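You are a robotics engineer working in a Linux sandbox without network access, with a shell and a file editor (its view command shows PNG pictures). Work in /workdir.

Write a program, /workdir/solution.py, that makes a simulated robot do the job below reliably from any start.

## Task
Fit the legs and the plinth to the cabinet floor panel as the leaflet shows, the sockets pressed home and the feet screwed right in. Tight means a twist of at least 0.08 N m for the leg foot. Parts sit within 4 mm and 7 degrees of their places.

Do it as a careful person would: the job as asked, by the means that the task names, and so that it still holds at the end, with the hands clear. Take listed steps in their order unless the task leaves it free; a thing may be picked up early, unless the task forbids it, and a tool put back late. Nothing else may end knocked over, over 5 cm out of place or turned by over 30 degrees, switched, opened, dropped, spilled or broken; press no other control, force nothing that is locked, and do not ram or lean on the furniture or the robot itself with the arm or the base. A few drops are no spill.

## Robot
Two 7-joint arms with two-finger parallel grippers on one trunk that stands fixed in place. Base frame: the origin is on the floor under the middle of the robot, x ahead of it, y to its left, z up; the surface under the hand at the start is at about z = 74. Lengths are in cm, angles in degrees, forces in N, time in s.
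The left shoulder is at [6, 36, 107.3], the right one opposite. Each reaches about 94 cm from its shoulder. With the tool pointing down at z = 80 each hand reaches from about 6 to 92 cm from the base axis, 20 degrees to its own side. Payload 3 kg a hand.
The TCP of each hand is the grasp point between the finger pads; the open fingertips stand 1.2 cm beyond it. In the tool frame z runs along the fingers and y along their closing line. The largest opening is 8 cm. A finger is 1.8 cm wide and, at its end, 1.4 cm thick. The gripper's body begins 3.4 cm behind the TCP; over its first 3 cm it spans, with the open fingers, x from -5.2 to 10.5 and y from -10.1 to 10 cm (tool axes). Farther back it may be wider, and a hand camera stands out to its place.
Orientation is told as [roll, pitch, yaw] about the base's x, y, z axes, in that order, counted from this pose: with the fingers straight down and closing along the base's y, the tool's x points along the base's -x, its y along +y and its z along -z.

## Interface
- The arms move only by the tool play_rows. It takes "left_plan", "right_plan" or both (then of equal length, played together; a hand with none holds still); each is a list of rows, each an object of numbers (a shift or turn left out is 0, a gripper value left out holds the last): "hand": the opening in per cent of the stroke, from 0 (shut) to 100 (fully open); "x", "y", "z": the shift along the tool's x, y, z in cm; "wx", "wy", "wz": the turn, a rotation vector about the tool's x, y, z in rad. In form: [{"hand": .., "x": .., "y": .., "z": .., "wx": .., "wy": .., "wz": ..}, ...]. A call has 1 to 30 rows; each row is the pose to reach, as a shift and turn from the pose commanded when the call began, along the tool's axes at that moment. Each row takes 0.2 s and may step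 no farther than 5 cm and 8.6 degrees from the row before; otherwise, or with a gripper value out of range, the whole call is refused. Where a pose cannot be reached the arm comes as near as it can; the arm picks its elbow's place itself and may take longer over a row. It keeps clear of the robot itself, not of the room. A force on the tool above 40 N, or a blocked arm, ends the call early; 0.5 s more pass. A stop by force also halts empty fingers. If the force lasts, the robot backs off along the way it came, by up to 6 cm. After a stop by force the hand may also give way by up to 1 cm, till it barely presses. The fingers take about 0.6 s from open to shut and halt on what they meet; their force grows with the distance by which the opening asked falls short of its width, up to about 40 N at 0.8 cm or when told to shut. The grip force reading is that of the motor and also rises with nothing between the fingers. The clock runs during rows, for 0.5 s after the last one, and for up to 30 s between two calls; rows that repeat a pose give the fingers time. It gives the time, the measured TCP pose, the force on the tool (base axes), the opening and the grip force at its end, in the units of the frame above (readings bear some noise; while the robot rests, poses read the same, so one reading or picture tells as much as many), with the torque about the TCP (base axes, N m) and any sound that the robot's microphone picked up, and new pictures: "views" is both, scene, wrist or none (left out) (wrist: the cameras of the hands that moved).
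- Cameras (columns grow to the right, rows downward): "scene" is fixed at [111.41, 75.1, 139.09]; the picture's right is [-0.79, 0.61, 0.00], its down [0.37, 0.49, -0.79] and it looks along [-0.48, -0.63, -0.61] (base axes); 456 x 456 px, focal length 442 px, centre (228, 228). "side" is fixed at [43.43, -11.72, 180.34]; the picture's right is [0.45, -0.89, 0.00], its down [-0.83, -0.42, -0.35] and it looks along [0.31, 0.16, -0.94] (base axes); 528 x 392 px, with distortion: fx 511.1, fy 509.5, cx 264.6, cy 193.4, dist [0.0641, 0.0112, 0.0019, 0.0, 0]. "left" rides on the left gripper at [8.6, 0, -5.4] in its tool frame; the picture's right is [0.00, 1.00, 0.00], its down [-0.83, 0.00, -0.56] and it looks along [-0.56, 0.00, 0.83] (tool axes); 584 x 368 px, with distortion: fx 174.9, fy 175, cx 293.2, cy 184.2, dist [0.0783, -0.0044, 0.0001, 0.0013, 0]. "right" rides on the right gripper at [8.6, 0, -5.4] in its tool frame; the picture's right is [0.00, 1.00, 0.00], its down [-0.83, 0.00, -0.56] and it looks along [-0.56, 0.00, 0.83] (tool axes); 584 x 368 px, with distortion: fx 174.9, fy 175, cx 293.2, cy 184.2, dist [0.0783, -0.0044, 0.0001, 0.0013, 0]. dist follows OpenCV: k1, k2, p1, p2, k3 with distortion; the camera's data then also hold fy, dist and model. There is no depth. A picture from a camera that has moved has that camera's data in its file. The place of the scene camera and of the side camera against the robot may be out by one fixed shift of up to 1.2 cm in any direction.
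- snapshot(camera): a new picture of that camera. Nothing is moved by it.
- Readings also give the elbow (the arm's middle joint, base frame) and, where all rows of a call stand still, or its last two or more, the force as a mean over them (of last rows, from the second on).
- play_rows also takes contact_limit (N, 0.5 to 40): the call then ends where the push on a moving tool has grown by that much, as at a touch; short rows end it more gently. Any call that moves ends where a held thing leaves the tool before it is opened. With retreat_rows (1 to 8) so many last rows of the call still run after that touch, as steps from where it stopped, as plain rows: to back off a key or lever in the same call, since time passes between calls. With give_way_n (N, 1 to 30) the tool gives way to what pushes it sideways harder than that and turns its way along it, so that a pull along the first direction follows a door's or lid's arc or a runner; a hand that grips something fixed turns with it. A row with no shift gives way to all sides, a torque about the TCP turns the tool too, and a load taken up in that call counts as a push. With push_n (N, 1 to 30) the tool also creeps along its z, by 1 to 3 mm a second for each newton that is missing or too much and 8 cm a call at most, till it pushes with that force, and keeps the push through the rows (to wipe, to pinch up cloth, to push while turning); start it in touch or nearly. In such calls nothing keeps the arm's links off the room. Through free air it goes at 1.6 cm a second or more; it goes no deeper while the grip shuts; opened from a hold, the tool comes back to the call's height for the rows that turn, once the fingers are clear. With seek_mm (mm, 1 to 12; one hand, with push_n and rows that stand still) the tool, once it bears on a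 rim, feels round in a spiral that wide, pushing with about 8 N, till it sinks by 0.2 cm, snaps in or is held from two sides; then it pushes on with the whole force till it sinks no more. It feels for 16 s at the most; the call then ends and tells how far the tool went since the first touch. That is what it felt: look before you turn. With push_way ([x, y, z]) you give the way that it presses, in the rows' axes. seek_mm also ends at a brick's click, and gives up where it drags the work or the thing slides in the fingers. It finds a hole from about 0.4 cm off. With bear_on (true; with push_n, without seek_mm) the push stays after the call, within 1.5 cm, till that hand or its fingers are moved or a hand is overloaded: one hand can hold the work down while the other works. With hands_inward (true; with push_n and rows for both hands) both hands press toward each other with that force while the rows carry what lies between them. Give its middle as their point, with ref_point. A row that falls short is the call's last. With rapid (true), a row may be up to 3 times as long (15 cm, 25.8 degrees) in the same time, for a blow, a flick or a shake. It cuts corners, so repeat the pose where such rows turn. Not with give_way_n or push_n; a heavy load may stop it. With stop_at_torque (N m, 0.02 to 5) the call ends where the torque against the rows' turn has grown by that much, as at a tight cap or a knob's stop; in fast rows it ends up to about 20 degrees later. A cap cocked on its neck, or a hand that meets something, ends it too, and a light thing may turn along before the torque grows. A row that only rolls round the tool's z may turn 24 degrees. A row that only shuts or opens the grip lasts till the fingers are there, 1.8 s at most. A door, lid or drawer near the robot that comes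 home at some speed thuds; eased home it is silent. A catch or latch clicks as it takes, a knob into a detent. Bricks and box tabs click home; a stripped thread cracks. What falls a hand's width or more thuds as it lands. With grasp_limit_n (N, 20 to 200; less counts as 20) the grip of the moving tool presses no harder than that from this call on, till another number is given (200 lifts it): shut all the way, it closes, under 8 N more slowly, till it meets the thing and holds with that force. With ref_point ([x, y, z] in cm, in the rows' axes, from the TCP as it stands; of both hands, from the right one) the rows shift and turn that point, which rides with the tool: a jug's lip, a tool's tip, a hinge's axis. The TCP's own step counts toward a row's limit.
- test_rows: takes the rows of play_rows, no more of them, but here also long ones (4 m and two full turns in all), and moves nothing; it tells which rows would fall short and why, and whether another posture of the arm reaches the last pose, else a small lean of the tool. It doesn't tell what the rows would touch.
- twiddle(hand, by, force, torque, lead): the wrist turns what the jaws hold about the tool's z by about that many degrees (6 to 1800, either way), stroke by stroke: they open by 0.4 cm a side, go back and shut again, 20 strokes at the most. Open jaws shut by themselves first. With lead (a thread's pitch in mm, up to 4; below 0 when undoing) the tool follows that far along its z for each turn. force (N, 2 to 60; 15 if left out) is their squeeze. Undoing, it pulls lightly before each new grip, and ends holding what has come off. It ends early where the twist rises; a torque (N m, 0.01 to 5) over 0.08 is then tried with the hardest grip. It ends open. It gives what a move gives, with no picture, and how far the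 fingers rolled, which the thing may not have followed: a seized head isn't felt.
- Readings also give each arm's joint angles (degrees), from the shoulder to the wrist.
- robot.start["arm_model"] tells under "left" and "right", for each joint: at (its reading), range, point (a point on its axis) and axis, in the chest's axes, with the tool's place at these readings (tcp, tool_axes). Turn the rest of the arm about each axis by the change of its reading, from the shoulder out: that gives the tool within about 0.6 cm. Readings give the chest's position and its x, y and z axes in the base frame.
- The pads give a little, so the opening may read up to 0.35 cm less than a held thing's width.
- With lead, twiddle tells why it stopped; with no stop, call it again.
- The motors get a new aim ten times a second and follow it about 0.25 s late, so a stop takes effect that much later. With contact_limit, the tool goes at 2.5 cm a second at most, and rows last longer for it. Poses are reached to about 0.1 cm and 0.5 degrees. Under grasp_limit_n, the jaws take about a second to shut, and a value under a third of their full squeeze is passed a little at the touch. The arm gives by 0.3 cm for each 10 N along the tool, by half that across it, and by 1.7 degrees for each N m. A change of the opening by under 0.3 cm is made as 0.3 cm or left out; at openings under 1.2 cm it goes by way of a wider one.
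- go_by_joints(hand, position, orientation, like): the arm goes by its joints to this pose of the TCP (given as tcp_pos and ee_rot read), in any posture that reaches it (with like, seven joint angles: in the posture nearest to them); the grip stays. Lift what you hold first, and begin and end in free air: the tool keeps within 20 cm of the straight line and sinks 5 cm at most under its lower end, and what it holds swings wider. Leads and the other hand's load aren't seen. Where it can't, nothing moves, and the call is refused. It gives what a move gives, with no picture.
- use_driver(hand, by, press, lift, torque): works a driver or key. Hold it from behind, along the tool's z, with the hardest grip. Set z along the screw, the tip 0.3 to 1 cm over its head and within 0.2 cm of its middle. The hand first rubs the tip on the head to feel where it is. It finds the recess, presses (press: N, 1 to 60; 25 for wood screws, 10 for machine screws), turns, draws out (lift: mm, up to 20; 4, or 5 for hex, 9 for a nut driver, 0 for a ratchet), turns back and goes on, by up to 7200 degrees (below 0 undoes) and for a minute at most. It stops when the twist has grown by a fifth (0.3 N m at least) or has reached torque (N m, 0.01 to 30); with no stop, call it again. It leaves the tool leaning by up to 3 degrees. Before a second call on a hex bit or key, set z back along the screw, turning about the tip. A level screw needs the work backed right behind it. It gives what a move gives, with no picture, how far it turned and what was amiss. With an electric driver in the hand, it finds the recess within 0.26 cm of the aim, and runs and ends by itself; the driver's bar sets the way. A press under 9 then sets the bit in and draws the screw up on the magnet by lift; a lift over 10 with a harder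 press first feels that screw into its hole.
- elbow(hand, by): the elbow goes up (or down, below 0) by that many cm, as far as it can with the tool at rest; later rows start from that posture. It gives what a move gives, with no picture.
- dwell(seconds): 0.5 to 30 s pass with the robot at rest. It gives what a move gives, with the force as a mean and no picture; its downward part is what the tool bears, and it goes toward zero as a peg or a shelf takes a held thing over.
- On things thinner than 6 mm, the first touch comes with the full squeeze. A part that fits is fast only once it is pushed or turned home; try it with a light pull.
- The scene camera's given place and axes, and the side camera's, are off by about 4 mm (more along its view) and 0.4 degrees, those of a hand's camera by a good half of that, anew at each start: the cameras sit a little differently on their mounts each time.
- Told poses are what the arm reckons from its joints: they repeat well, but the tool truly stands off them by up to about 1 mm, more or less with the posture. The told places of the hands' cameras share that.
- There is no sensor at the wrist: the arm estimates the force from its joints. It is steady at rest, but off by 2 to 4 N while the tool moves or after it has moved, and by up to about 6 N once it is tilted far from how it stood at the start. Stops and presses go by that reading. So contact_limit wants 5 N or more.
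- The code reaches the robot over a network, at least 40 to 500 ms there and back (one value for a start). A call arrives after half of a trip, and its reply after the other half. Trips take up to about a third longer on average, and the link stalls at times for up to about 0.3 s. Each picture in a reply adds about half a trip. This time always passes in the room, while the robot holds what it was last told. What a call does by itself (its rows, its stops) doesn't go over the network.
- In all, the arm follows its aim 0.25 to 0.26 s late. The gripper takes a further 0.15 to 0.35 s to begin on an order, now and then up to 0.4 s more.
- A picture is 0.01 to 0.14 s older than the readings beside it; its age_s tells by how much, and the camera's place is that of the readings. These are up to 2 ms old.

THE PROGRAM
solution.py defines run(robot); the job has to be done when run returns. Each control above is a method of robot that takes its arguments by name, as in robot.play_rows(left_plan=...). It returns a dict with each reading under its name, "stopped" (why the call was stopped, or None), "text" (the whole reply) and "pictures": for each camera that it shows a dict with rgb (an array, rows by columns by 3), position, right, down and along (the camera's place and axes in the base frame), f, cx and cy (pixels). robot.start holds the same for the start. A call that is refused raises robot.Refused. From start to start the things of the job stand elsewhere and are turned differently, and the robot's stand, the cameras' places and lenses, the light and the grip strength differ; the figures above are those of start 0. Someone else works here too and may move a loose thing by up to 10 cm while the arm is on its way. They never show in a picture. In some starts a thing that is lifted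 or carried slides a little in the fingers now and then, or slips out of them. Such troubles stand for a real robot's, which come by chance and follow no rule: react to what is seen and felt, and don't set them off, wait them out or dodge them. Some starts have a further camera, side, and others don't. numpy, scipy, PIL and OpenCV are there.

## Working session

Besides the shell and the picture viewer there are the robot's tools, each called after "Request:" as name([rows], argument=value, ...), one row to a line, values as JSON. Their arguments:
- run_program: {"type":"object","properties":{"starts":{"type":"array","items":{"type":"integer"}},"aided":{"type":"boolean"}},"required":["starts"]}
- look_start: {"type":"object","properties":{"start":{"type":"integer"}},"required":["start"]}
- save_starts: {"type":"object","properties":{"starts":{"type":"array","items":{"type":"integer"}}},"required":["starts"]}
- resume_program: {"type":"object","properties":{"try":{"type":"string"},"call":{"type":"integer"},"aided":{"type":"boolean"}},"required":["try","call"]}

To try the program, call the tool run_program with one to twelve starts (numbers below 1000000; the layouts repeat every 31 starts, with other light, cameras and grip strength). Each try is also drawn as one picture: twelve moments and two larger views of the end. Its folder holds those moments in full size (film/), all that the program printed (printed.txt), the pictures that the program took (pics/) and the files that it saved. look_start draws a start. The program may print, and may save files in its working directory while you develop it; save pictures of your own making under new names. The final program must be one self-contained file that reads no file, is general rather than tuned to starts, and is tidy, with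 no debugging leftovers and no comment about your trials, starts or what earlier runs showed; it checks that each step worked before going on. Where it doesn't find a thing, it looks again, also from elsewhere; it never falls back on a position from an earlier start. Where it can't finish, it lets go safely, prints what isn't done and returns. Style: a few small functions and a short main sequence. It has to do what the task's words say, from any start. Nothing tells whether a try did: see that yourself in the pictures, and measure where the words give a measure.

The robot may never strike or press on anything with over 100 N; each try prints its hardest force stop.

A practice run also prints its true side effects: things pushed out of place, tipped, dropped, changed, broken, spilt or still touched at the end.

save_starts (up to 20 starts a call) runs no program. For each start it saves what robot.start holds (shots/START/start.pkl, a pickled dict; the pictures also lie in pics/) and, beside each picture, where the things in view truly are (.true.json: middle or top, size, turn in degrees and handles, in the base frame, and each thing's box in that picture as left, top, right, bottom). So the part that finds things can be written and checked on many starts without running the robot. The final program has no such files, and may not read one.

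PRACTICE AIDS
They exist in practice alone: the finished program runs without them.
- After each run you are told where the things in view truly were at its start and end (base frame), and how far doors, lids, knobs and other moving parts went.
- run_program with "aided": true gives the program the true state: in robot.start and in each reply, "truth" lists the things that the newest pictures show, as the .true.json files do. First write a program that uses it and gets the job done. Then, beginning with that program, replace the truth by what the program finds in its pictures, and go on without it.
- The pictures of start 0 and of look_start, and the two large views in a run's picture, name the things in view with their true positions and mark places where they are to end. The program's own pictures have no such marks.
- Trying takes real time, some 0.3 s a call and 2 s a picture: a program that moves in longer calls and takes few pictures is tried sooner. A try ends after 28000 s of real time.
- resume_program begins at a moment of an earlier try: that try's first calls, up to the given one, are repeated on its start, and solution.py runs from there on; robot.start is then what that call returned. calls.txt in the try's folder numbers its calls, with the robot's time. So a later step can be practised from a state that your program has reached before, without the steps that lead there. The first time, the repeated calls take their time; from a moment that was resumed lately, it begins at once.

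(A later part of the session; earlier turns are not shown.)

```bash
cd /workdir && cat tp.py && wc -l src/*.py
```

```text
"""planning-only rehearsal on the saved layouts"""
from dev import *
import json
exec(src('a','b','c','d','e'))
class Fake:
    def __init__(s,st): s.start=st
ORDER={'socket':(2,3,0,1),'tube':(0,1,2,3),'clip':(1,0),'foot':(0,1,2,3),'plinth':(0,)}
for s in map(int,sys.argv[1:]) if len(sys.argv)>1 else range(31):
    b=Bench(Fake(pickle.load(open(f'shots/{s}/start.pkl','rb')))); t0=time.time()
    TT=alltruth([dict(truth=json.load(open(f))) for f in glob.glob(f'shots/{s}/pics/*.true.json')],frame)
    for k,P,t in TT:
        if k=='panel': b.panel=P; b.panel[2,3]=75.8
        elif t['tilt']>20: b.parts.append(Part(k,frame([*t['centre'][:2],0],s*77)@resting('foot',55)))
        else:
            if k in('socket','clip'): P[2,3]=76.4
            if k=='foot' and P[2,3]>74.2: P[2,3]=74.4
            b.parts.append(Part(k,P))
    b.ground[:]=74
    out=[]
    try:
        for kind,legs in ORDER.items():
            out.append('|')
            for i,leg in enumerate(legs):
                while not b.fitted(kind,leg):
                    m=next_move(b,kind,leg,legs[i+1:]); G=b.where(m.part)@m.grasp
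                    out.append(f"{m.arm.name[0]}{m.leg}:{lean(m.grasp):.0f}/{m.cost:.1f}")
                    m.part.leg=m.leg; m.part.pose=seat(kind,m.leg,KINDS[kind].home if kind!='foot' else 11.35)
                    d=pull_needed(b); b.panel=shifted(b.panel,(-d,0,0)); out+=[f'pull{d}']*(d>0)
            if kind=='foot':
                for p in b.parts:
                    if p.kind=='foot': p.pose=seat(kind,p.leg,9.85)
    except Upset as e: out.append('FAIL '+kind)
    print(s,len(b.parts),' '.join(out),f'{time.time()-t0:.0f}s',flush=True)
  158 src/a_geometry.py
  318 src/b_vision.py
  145 src/c_arm.py
  186 src/d_bench.py
  108 src/e_plan.py
  271 src/f_steps.py
 1186 total
```

```bash
cd /workdir && cat src/a_geometry.py src/c_arm.py
```

```text
"""Fit four legs and a plinth to a cabinet floor panel, in the order of the leaflet.

Lengths are in cm, angles in degrees, forces in N. Poses are 4 x 4 matrices in the base frame.
"""
import contextlib
import itertools
from collections import namedtuple

import cv2
import numpy as np
from numpy.linalg import inv, norm
from scipy import ndimage
from scipy.spatial import ConvexHull
from scipy.spatial.transform import Rotation

# ---------------------------------------------------------------- poses

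UP = np.array([0.0, 0.0, 1.0])
FINGERS_DOWN = np.diag([-1.0, 1.0, -1.0, 1.0])


def frame(at=(0, 0, 0), yaw=0, pitch=0, roll=0):
    pose = np.eye(4)
    pose[:3, :3] = Rotation.from_euler('ZXY', [yaw, roll, pitch], degrees=True).as_matrix()
    pose[:3, 3] = at
    return pose


def tool(at, yaw=0, tilt=0):
    """A tool pose; with a tilt the fingers point forward, away from the hand's camera."""
    return frame(at, yaw, -tilt) @ FINGERS_DOWN


def shifted(pose, by):
    return frame(by) @ pose


def raised(pose, by):
    return shifted(pose, by * UP)


def nudged(pose, step, about):
    """The pose after a small shift and turn (six numbers; the turn in rad, about a point)."""
    change = np.eye(4)
    change[:3, :3] = Rotation.from_rotvec(step[3:]).as_matrix()
    change[:3, 3] = step[:3] + about - change[:3, :3] @ about
    return change @ pose


def place(pose, points):
    return points @ pose[:3, :3].T + pose[:3, 3]


def heading(pose):
    return np.degrees(np.arctan2(pose[1, 0], pose[0, 0]))


def lean(pose):
    return np.degrees(np.arccos(np.clip(abs(pose[2, 2]), 0, 1)))


def angle_between(one, other):
    return np.degrees(np.arccos(np.clip(((one * other)[:3, :3].sum() - 1) / 2, -1, 1)))


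def wrap(angle, period=360):
    return (angle + period / 2) % period - period / 2


def unit(vectors):
    return vectors / (norm(vectors, axis=-1, keepdims=True) + 1e-12)


# ---------------------------------------------------------------- shapes

class Solid:
    """A convex piece of a shape, with points strung along its edges."""

    def __init__(self, corners):
        self.corners = np.array(corners, float)
        hull = ConvexHull(self.corners)
        self.planes = np.unique(hull.equations.round(6), axis=0)
        marks = []
        for face, k in np.ndindex(hull.neighbors.shape):
            one, other = hull.equations[[face, hull.neighbors[face, k]], :3]
            if face < hull.neighbors[face, k] and one @ other < 0.9999:
                a, b = self.corners[np.delete(hull.simplices[face], k)]
                count = int(np.clip(norm(b - a) / 0.35, 1, 30))
                marks += [(a + (b - a) * (i + 0.5) / count, b - a, one, other) for i in range(count)]
        self.points, self.ways, self.one, self.other = np.transpose(marks, (1, 0, 2))

    def outline(self, eye):
        """The edge points on the outline seen from eye, and their outward normals."""
        sight = self.points - eye
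        rim = (sight * self.one).sum(1) * (sight * self.other).sum(1) < 0
        normals = unit(np.cross(self.ways[rim], sight[rim]))
        outward = np.sign((normals * (self.one + self.other)[rim]).sum(1))
        return self.points[rim], normals * outward[:, None]

    def entry(self, eye, points):
        """Where the sight lines to the points enter the solid (1 at the point, inf if never)."""
        slope = (points - eye) @ self.planes[:, :3].T + 1e-12
        cross = -(self.planes[:, :3] @ eye + self.planes[:, 3]) / slope
        first = np.where(slope < 0, cross, 0).max(1)
        return np.where(first < np.where(slope > 0, cross, np.inf).min(1), first, np.inf)

    def depth(self, points):
        """Roughly how far inside the points lie; below zero outside."""
        return -(points @ self.planes[:, :3].T + self.planes[:, 3]).max(-1)


def box(xs, ys, zs):
    return Solid(list(itertools.product(xs, ys, zs)))


def rod(radii, zs, y=0, sides=24):
    turns = np.arange(sides) * 2 * np.pi / sides
    return Solid([(r * np.cos(a), y + r * np.sin(a), z) for a in turns for r, z in np.broadcast(radii, zs)])


TABLE, PANEL_TOP, TRAY_TOP = 74.0, 75.8, 76.4
SAFE_LEVEL = 91.0  # no part stands higher
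PANEL_HALF = (14.6, 13.2)
LEGS = [(7.5, 8.8), (7.5, -8.8), (-9.7, 8.8), (-9.7, -8.8)]  # the first two at the green edge
PEG = 1.6

# Each shape stands as it does when fitted, with its x toward the green edge.
SHAPES = {
    'socket': [box((-2.2, 2.2), (-2.8, 2.8), (0, 0.4)), rod(2.05, (0.4, 2.6)),
               rod(0.4, (-1.1, 0), y=PEG, sides=8), rod(0.4, (-1.1, 0), y=-PEG, sides=8)],
    'tube': [rod(1.48, (0.05, 2.15), sides=6), rod((1.6, 1.6, 1.42), (2.15, 11.4, 11.6))],
    'clip': [rod(2.03, (0, 1.4)), box((1.9, 3.5), (-0.28, 0.28), (0, 1.4)),
             box((3.5, 3.75), (-1, 1), (0, 1.4))],
    'foot': [rod(1.0, (0, 2.2), sides=12), rod(2.65, (2.2, 3.5))],
    'plinth': [box((-0.8, 0.8), (-13.2, 13.2), (0, 14.5)),
               box((-1.7, -0.8), (7.3, 10.3), (1.85, 4.5)), box((-1.7, -0.8), (-10.3, -7.3), (1.85, 4.5))],
    'spigot': [rod(1.48, (0.05, 2.15), sides=6)],
    'finger': [Solid([(x, y, z) for x in (-1, 1) for z, thick in ((1.3, 1.5), (-3.4, 3)) for y in (0, thick)])],
    'holes': [rod(0.47, (-0.01, 0), y=y, sides=12) for y in (PEG, -PEG)],
}

# count: how many there are; grip: the least and most width between the jaws; tips: the fingertips' height on the
# part; period: the turn after which it fits again. Heights over the panel: entry, where it meets
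# what takes it; release, where the hand lets go; home, where it ends. hover: how far over its
# entry it is held for a last look.
Kind = namedtuple('Kind', 'count grip tips tilts period hover entry release home')
KINDS = {
    'socket': Kind(4, (3.3, 4.4), 0.7, (0, 12, 25), 180, 6, 1.1, 0, 0),
    'tube': Kind(4, (2.8, 3.5), 7.75, (0, 12, 24, 36), 60, 4.5, 2.6, 0.4, 0.4),
    'clip': Kind(2, (5.4, 6.1), 0.25, (0, 8), 360, 5, 12, 7.9, 2.6),
    'foot': Kind(4, (4.8, 5.6), 2.2, (0, 14, 28, 40), 15, 4.5, 12, 11.45, 9.85),
    'plinth': Kind(1, (1.2, 1.9), 10.7, (0, 5), 360, 4, 4, 0, 0),
}


def seat(kind, leg, height):
    """Where a part goes, in the panel's frame, at a height over the panel."""
    return frame((LEGS[0][0] + 4.72, 0, height) if kind == 'plinth' else (*LEGS[leg], height))
# ---------------------------------------------------------------- moving

class Upset(Exception):
    """A step did not go as it should."""


class Stuck(Exception):
    """A step cannot be done, and trying again will not help."""


class Arm:
    """One arm, moved to poses of the base frame."""
    STRETCH, HAND_LENGTH, WRIST_OFFSET, STIFFNESS = 71.9, 20.7, 8.8, 24

    def __init__(self, robot, name):
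        self.robot, self.name = robot, name
        self.side = 1 if name == 'left' else -1
        self.shoulder = np.add(robot.start['chest position'], robot.start['arm_model'][name]['point'][0])
        self.rest = tool((48, 46 * self.side, 103))
        self.camera = Camera()
        self.load, self.held = None, None  # the part in the jaws, and its pose in the tool's frame
        self.sounds = ''
        self.note(robot.start)

    def note(self, reply):
        """Take in the readings of a reply."""
        self.reply = reply
        self.pose = frame(reply[f'{self.name}_tcp_pos'])
        self.pose[:3, :3] = Rotation.from_euler('xyz', reply[f'{self.name}_ee_rot'], degrees=True).as_matrix()
        self.pose = self.pose @ FINGERS_DOWN
        self.width = reply[f'{self.name}_gripper_width']
        self.force = np.array(reply[f'{self.name}_ft_force'])
        self.sounds += str(reply.get('heard', ''))

    def bearing(self, at):
        return np.degrees(np.arctan2(*(at - self.shoulder)[1::-1]))

    def slack(self, pose):
        """How much farther the arm could stretch at this pose."""
        wrist = place(pose, -self.HAND_LENGTH * UP) - self.shoulder
        along = wrist @ pose[:3, 2]
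        return self.STRETCH - np.hypot(along, np.sqrt(wrist @ wrist - along ** 2) - self.WRIST_OFFSET)

    def leant(self, pose):
        """The pose, with the wrist leant back toward the shoulder if it is out of reach."""
        back = np.radians(2) * unit(np.cross(UP, self.shoulder - pose[:3, 3]))
        for _ in range(15):
            if self.slack(pose) < 0.3:
                pose = nudged(pose, np.r_[0, 0, 0, back], pose[:3, 3])
        return pose

    def split(self, pose):
        """A pose as place, lean (a rotation vector) and the wrist's roll from its mid-range."""
        swing = unit(np.cross(-UP, pose[:3, 2])) * np.degrees(np.arccos(np.clip(-pose[2, 2], -1, 1)))
        level = Rotation.from_rotvec(-swing, degrees=True).as_matrix() @ (pose @ FINGERS_DOWN)[:3, :3]
        return np.r_[pose[:3, 3], swing[:2], wrap(heading(level) - self.bearing(pose[:3, 3]) + 45 * self.side)]

    def join(self, six):
        pose = tool(six[:3], six[5] + self.bearing(six[:3]) - 45 * self.side)
        return nudged(pose, np.radians([0, 0, 0, six[3], six[4], 0]), six[:3])

    def way(self, start, goals, step=4.5):
        """Poses from the start through the goals, in steps short enough for a row."""
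        poses = []
        for a, b in itertools.pairwise(map(self.split, [start, *goals])):
            count, excess = norm((b - a)[:3]) / step, np.inf
            while excess > 1:
                stretch = [self.join(six) for six in np.linspace(a, b, int(count) + 2)]
                excess = max(angle_between(*pair) for pair in itertools.pairwise(stretch)) / 7.5
                count = (int(count) + 1) * excess
            poses += stretch[1:]
        return poses

    def rows(self, poses, width=None):
        rows = []
        for pose in poses:
            change = inv(self.pose) @ pose
            numbers = np.r_[change[:3, 3], Rotation.from_matrix(change[:3, :3]).as_rotvec()]
            rows.append(dict(zip(('x', 'y', 'z', 'wx', 'wy', 'wz'), numbers.tolist())))
            if width is not None:
                rows[-1]['hand'] = min(100.0, width / 0.08)
        return {f'{self.name}_plan': rows}

    def play(self, poses, width=None, **options):
        """Play one call of rows; false if it ended early."""
        self.note(self.robot.play_rows(**self.rows(poses, width), **options))
        return not self.reply['stopped'] and not any('out of reach' in key for key in self.reply)

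    def go(self, *goals, step=4.5, **options):
        poses = self.way(self.pose, goals, step)
        return all(self.play(poses[i:i + 20], **options) for i in range(0, len(poses), 20))

    def must_go(self, *goals, **options):
        if not self.go(*goals, **options):
            raise Upset(f'the {self.name} hand was stopped on its way')

    def over(self, pose):
        return self.pose[2, 3] - pose[2, 3]

    def lower(self, goal):
        """Go down slowly till something is touched twice at one height; gives how far short that is."""
        for _ in range(6):
            before = self.pose
            if self.go(goal, step=0.4, contact_limit=8) or self.over(before) > -0.12:
                break
        return self.over(goal)

    def press(self, force, poses=(), **options):
        """Bear straight down with a force, standing still or while going through the poses."""
        self.play(poses or [self.pose] * 10, push_n=force, push_way=(-self.pose[2, :3]).tolist(), **options)

    def ease(self):
        """Take the push off the tool."""
        for _ in range(2):
            if self.force[2] > 4:
                self.go(raised(self.pose, self.force[2] / self.STIFFNESS))

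    def holds(self, kind):
        least, most = KINDS[kind].grip
        return least < self.width < most

    def grip(self, width):
        self.play([self.pose] * 2, width)

    def screw(self):
        """Turn a foot in by some strokes; true once it is tight."""
        self.note(self.robot.twiddle(hand=self.name, by=900, force=15, lead=4, torque=0.2))
        return 'torque asked' in str(self.reply['stopped'])

    def look(self):
        return View(self.robot.snapshot(camera=self.name)['pictures'][self.name], self.camera)

    def fingers(self):
        return [('finger', self.pose @ frame(yaw=yaw) @ frame((0, self.width / 2, 0))) for yaw in (0, 180)]


def hand_points(opening):
    """Points on the fingers, the gripper's body and the wrist, in the tool's frame."""
    fingers = [(x, side * (opening / 2 + out * (1.4 + 0.33 * (1.2 - z))), z) for x in (-0.9, 0, 0.9)
               for side in (1, -1) for out in (0, 0.5, 1) for z in (1.2, 0, -1.2, -2.4)]
    xs, ys = np.linspace(-5.2, 10.5, 12), np.linspace(-10.1, 10.1, 15)
    body = [(x, y, z) for x in xs for y in ys for z in (-3.4, -6.5, -10)
            if z == -3.4 or x in xs[[0, -1]] or y in ys[[0, -1]]]
    wrist = [(7 * np.cos(a), 7 * np.sin(a), z) for a in np.arange(0, 6.2, 0.3) for z in (-14, -18, -22, -26)]
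    return np.array(fingers + body + wrist)
```

```bash
cd /workdir && cat src/d_bench.py src/e_plan.py
```

```text
# ---------------------------------------------------------------- the bench

class Part:
    """A part: loose, with its pose in the base frame, or on a leg, with its pose on the panel."""

    def __init__(self, kind, pose):
        self.kind, self.pose = kind, pose
        self.leg, self.done = None, False


class Bench:
    """The two arms and all that is known of the things before them."""
    MAP = Grid(0.3, [TRAY_TOP])

    def __init__(self, robot):
        self.arms = [Arm(robot, 'left'), Arm(robot, 'right')]
        self.panel = None
        self.parts = []
        self.ground = np.full(self.MAP.points.shape[:2], TRAY_TOP, np.float32)

    def where(self, part):
        return part.pose if part.leg is None else self.panel @ part.pose

    def fitted(self, kind, leg):
        return next((part for part in self.parts if (part.kind, part.leg) == (kind, leg)), None)

    def things(self, *without):
        """Kind and pose of the parts that are not in a hand."""
        without += tuple(arm.load for arm in self.arms)
        return [(part.kind, self.where(part)) for part in self.parts if part not in without]

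    def heights(self, margin, *without):
        """A map of the highest thing within a margin of each cell."""
        heights = self.ground.copy()
        things = [(solid.corners, pose) for kind, pose in self.things(*without) for solid in SHAPES[kind]]
        if self.panel is not None:
            things.append((np.array([(x, y, 0) for x in (1, -1) for y in (1, -1)]) * (*PANEL_HALF, 0), self.panel))
        for corners, pose in things:
            corners = place(pose, corners)
            outline = cv2.convexHull(np.int32((corners[:, 1::-1] - Grid.LOW[::-1]) / self.MAP.size * 16))
            heights = np.maximum(heights, cv2.fillConvexPoly(0 * heights, outline, corners[:, 2].max(), shift=4))
        size = 2 * round(margin / self.MAP.size) + 1
        return cv2.dilate(heights, cv2.getStructuringElement(cv2.MORPH_ELLIPSE, (size, size)))

    def clearance(self, heights, pose, points):
        """How far the points, held at the pose, stay above a map of heights."""
        points = place(pose, points)
        cells = np.clip(np.round((points[:, :2] - Grid.LOW) / self.MAP.size), 0, np.subtract(heights.shape, 1))
        return (points[:, 2] - heights[tuple(cells.astype(int).T)]).min()

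    def travel(self, arm, goal, width=None):
        """Take a hand and its load up, over all that is in the way, and down to the goal."""
        for other in self.arms:
            if other is not arm and norm((other.pose - other.rest)[:3, 3]) > 3 and arm.rest is not goal:
                self.travel(other, other.rest)
        points, heights = hand_points(8), self.heights(1.5)
        if arm.load:
            points = np.vstack([points, *(place(arm.held, solid.points) for solid in SHAPES[arm.load.kind])])
        level = max(pose[2, 3] - self.clearance(heights, pose, points) + 3 for pose in arm.way(arm.pose, [goal], 1.5))
        up, over = (arm.leant(raised(pose, max(level - pose[2, 3], 0))) for pose in (arm.pose, goal))
        if norm((goal - arm.pose)[:2, 3]) > 1 or angle_between(goal, arm.pose) > 3 or level < goal[2, 3]:
            arm.must_go(up, over, width=width)
        if level > goal[2, 3]:
            arm.must_go(goal, step=1.2, width=width)

    def look_from(self, arm, at, yaw):
        """Take a picture from a place, or from as near to it as the arm gets."""
        pose = tool(at, yaw)
        while arm.slack(pose) < 1:
            pose = shifted(pose, unit(arm.shoulder - pose[:3, 3]) * (1, 1, 0))
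        self.travel(arm, pose)
        return arm.look()

    def round_of_looks(self, arm, middle, height):
        """Four pictures of a place from four sides."""
        spots = ((0, -13, 60), (0, 2, 0), (2, 14, -65), (8, 2, -175))
        return [self.look_from(arm, (middle[0] + x, middle[1] + y * arm.side, height), yaw * arm.side)
                for x, y, yaw in spots]

    def find_panel(self):
        """Find the bare panel, and set up both hand cameras on its holes. Gives the pictures."""
        left = self.arms[0]
        views = []
        for x, y in ((70, 14), (76, 0), (70, 30), (62, 10)):
            views.append(self.look_from(left, (x, y, 106), 0))
            self.panel, score = spot_panel(views)
            if score > 0.75:
                break
        else:
            self.panel = None
            raise Upset('the panel was not found')
        for arm in self.arms:
            for x, y, z, yaw in ((-3, 2, 17, 70), (-3, 4, 20, 0), (-3, 7, 17, -75), (-6, 2, 17, -170)):
                views.append(self.look_from(arm, place(self.panel, np.array([x, y * arm.side, z])), yaw * arm.side))
        self.panel, quality = calibrate(views, spot_panel(views)[0])
        if quality < 0.6:
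            self.panel = None
            raise Upset("the panel's holes were not made out")
        return views

    def follow_panel(self, views, hiding=(), freedom=(0.5, 0.5, 0.01, 0, 0, 2)):
        """Refine the panel's pose by its holes and sockets; gives how well they were met."""
        def measure(panel, reach):
            standing = [(part.kind, panel @ part.pose) for part in self.parts if part.leg is not None]
            return [edges(view, 'socket' if self.fitted('socket', leg) else 'holes', at, reach,
                          [other for other in standing if norm(other[1] - at) > 0.1] + list(hiding), ground=PANEL_TOP)
                    for view in views for leg in range(4) for at in [panel @ seat('socket', leg, 0)]]
        panel, quality = fit(measure, self.panel, freedom)
        if quality > 0.5:
            self.panel = panel
        return quality

    def refind_panel(self, arm):
        """Find the panel again after it has moved. Gives the pictures."""
        views = []
        for x, y, yaw in ((-2, 2, 0), (2, 6, -75), (4, 0, -170), (0, -4, 70)):
            views.append(self.look_from(arm, self.panel[:3, 3] + (x, y * arm.side, 28), yaw * arm.side))
            panel, score = spot_panel(views)
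            if len(views) > 1 and score > 0.6:
                before, self.panel = self.panel, panel
                if self.follow_panel(views) > 0.6:
                    return views
                self.panel = before
        raise Upset('the panel was not found again')

    def sight(self, part, view):
        """Refine where a part stands; gives how far that is from where it was thought to be."""
        if part.leg is not None and self.follow_panel([view]) < 0.4:
            raise Upset('the panel is not where it was')
        before = self.where(part)
        freedom = (1, 1, 0.02, 0.1, 0.1, 8) if part.leg is None else (0.1, 0.1, 0.3, 0.1, 0.1, 1)
        pose, quality = fit_part([view], part.kind, before, self.things(part), freedom)
        if quality < 0.45:
            raise Upset(f'a {part.kind} is not where it was')
        part.pose = pose if part.leg is None else inv(self.panel) @ pose
        return norm((pose - before)[:3, 3])

    def tube_top_offset(self, view, leg, hiding):
        """How far the top of a fitted tube stands off the axis of its leg."""
        tube = self.fitted('tube', leg)
        if not tube:
            return np.zeros(3)
        pose, others = self.where(tube), self.things(tube) + hiding
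        leaning, quality = fit(lambda at, reach: [edges(view, 'tube', at, reach, others)],
                               pose, (0.03, 0.03, 0.01, 1.5, 1.5, 0), reaches=(0.4, 0.4, 0.2, 0.2))
        return (place(leaning, 11.6 * UP) - place(pose, 11.6 * UP)) * (1, 1, 0) * (quality > 0.5)

    def sits(self, part, views):
        """How well the pictures show a fitted part in its place."""
        expected, others = self.where(part), self.things(part)
        pose, quality = fit(lambda at, reach: [edges(view, part.kind, at, reach, others, ground=PANEL_TOP) for view in views],
                            expected, (0.1, 0.1, 0.2, 0.3, 0.3, 4), reaches=(0.4, 0.4, 0.2, 0.2), fewest=12)
        return pose, quality

    def inspect(self, arm, part):
        """See that a part sits in its place."""
        view = arm.look()
        self.follow_panel([view])
        return self.sits(part, [view])

    def take_stock(self):
        """Find the panel and all loose parts."""
        self.survey(self.find_panel() if self.panel is None else self.refind_panel(self.arms[0]))

    def missing(self):
        return {kind: KINDS[kind].count - sum(part.kind == kind for part in self.parts) for kind in KINDS}

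    def survey(self, views):
        """Look over the bench on both sides of the panel and list the loose parts afresh."""
        self.parts = [part for part in self.parts if part.leg is not None]
        for x, aside, height in ((72, 32, 105), (68, 24, 108), (76, 40, 104)):
            if not any(self.missing().values()):
                break
            for arm in self.arms:
                views = views + self.round_of_looks(arm, (x, self.panel[1, 3] + aside * arm.side), height)
            self.parts += [Part(*found) for found in find_parts(views, self.panel, self.missing(), self.things())]
            self.map_ground(views)
            views = []

    def map_ground(self, views):
        """Map the table, the trays on it, and the slope of whatever stands behind them."""
        blue = np.array([view.sample(view.blue / (view.light + 0.4), self.MAP.points[..., 0, :]) for view in views])
        trays = ndimage.binary_opening((blue < -0.2).any(0) & ~(blue > 0.13).any(0), np.ones((5, 5)))
        behind = (carve(views, self.panel, self.MAP)[..., 0] > 0) & (self.MAP.points[..., 0, 0] > 80)
        slope = 1.8 * self.MAP.size * ndimage.binary_opening(behind, np.ones((15, 45))).cumsum(0)
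        self.ground = np.float32(np.where(trays | (slope > 0), TRAY_TOP + slope, TABLE))
# ---------------------------------------------------------------- planning

HOVER = 6  # height over a grip from which the hand takes a look
Move = namedtuple('Move', 'cost arm part grasp leg')


def grasps(kind):
    """The ways to hold a part: tool poses in its frame, each with what speaks against it."""
    spec = KINDS[kind]
    yaws = {'clip': (90, -90), 'plinth': (90, -90), 'socket': range(0, 360, 30)}.get(kind, range(0, 360, 15))
    spots = {'clip': [(0.86, 0)], 'plinth': [(0, 0), (0, 2), (0, 4)]}.get(kind, [(0, 0)])
    for tilt in sorted({sign * tilt for tilt in spec.tilts for sign in (1, -1)}):
        height = spec.tips + 1.2 * np.cos(np.radians(tilt)) + 0.9 * abs(np.sin(np.radians(tilt)))
        for yaw, (x, y) in itertools.product(yaws, spots):
            on_corners = kind == 'socket' and yaw % 60 > 0
            yield tool((x, y, height), yaw, tilt), y / 3 + on_corners


def opening(kind):
    return KINDS[kind].grip[1] + 1.1


def rater(bench, arm, kind, rise, *without):
    """A function that tells how awkward a pose of the hand is: inf if out of reach or obstructed."""
    points, near, far = hand_points(opening(kind)), bench.heights(0.3, *without), bench.heights(1.2, *without)

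    def rate(pose):
        slack = min(arm.slack(pose), arm.slack(raised(pose, rise)))
        if slack < 0.1 or lean(pose) > 50 or pose[2, 2] > 0 or bench.clearance(near, pose, points) < 0.05:
            return np.inf
        roll = arm.split(pose)[5]
        return (np.inf if abs(roll) > 161 else (lean(pose) / 20) ** 2 + ((roll - 45 * arm.side) / 150) ** 2
                + max(1.5 - slack, 0) + max(abs(roll) - 145, 0) / 10 + (bench.clearance(far, pose, points) < 0))
    return rate


def seat_rater(bench, arm, kind, leg, *without):
    """A function that gives, for a grasp, the cost and the turn of the best way onto a leg."""
    spec = KINDS[kind]
    below = [part for part in bench.parts if part.leg == leg and kind != 'plinth']
    rate = rater(bench, arm, kind, spec.entry - spec.release + spec.hover, *without, *below)
    known = {}

    def best(grasp):
        options = []
        for turn in range(0, 360, spec.period):
            pose = bench.panel @ seat(kind, leg, spec.release) @ frame(yaw=turn) @ grasp
            key = tuple(np.round(pose.ravel(), 2))
            known[key] = known[key] if key in known else rate(pose)
            options.append((known[key], turn))
        return min(options)
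    return best


def direct_move(bench, kind, leg, sources):
    """The easiest way for one arm to bring one of the sources to a leg."""
    moves = [Move(np.inf, None, None, None, leg)]
    for arm in bench.arms:
        at_seat = seat_rater(bench, arm, kind, leg)
        options = [(grasp, at_seat(grasp)[0] + cost) for grasp, cost in grasps(kind)]
        for part in sources:
            below = [other for other in bench.parts if other.leg == part.leg and other.leg is not None]
            rate, pose = rater(bench, arm, kind, HOVER, part, *below), bench.where(part)
            moves += [Move(cost + rate(pose @ grasp), arm, part, grasp, leg) for grasp, cost in options if cost < np.inf]
    return min(moves, key=lambda move: move.cost)


def next_move(bench, kind, leg, later):
    """The next move toward filling a leg: straight there, or first onto a later leg for the other arm."""
    loose = [part for part in bench.parts if part.kind == kind and part.leg is None]
    waiting = [part for part in bench.parts if part.kind == kind and part.leg in later]
    relay = kind in ('tube', 'foot')
    best = direct_move(bench, kind, leg, loose + waiting * relay)
    for stop in later if relay and best.cost > 5 else ():
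        if not bench.fitted(kind, stop):
            stand_in = Part(kind, seat(kind, stop, KINDS[kind].release))
            stand_in.leg = stop
            first = direct_move(bench, kind, stop, loose)
            cost = first.cost + direct_move(bench, kind, leg, [stand_in]).cost + 2
            best = min(best, first._replace(cost=cost), key=lambda move: move.cost)
    if best.cost == np.inf:
        raise Upset(f'no {kind} was found that a hand can bring to its place')
    return best


def upright_grasp(bench, part, options):
    """The arm and the grasp, out of the options, that suit a part on a leg best."""
    rated = []
    for arm in bench.arms:
        rate = rater(bench, arm, part.kind, 4, *(other for other in bench.parts if other.leg == part.leg))
        for grasp in options:
            pose = bench.where(part) @ grasp
            rated.append((rate(pose) + abs(arm.split(pose)[5]) / 60, arm, grasp))
    cost, arm, grasp = min(rated, key=lambda option: option[0])
    if cost == np.inf:
        raise Upset(f'no hand gets at a fitted {part.kind}')
    return arm, grasp


def pull_needed(bench):
    """How far the panel has to come toward the robot for upright hands to reach all of the work."""
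    spots = [seat('foot', leg, 21) for leg in range(4)] + [seat('plinth', 0, 18)]

    def slack(pull):
        poses = [shifted(bench.panel, (-pull, 0, 0)) @ spot @ FINGERS_DOWN for spot in spots]
        return min(max(arm.slack(pose) for arm in bench.arms) for pose in poses)
    pull = next((pull for pull in np.arange(0, 15, 0.25) if slack(pull) > (1.5 if pull < 4.5 else 0.8)), 0)
    return pull if pull > 1.25 else 0
```

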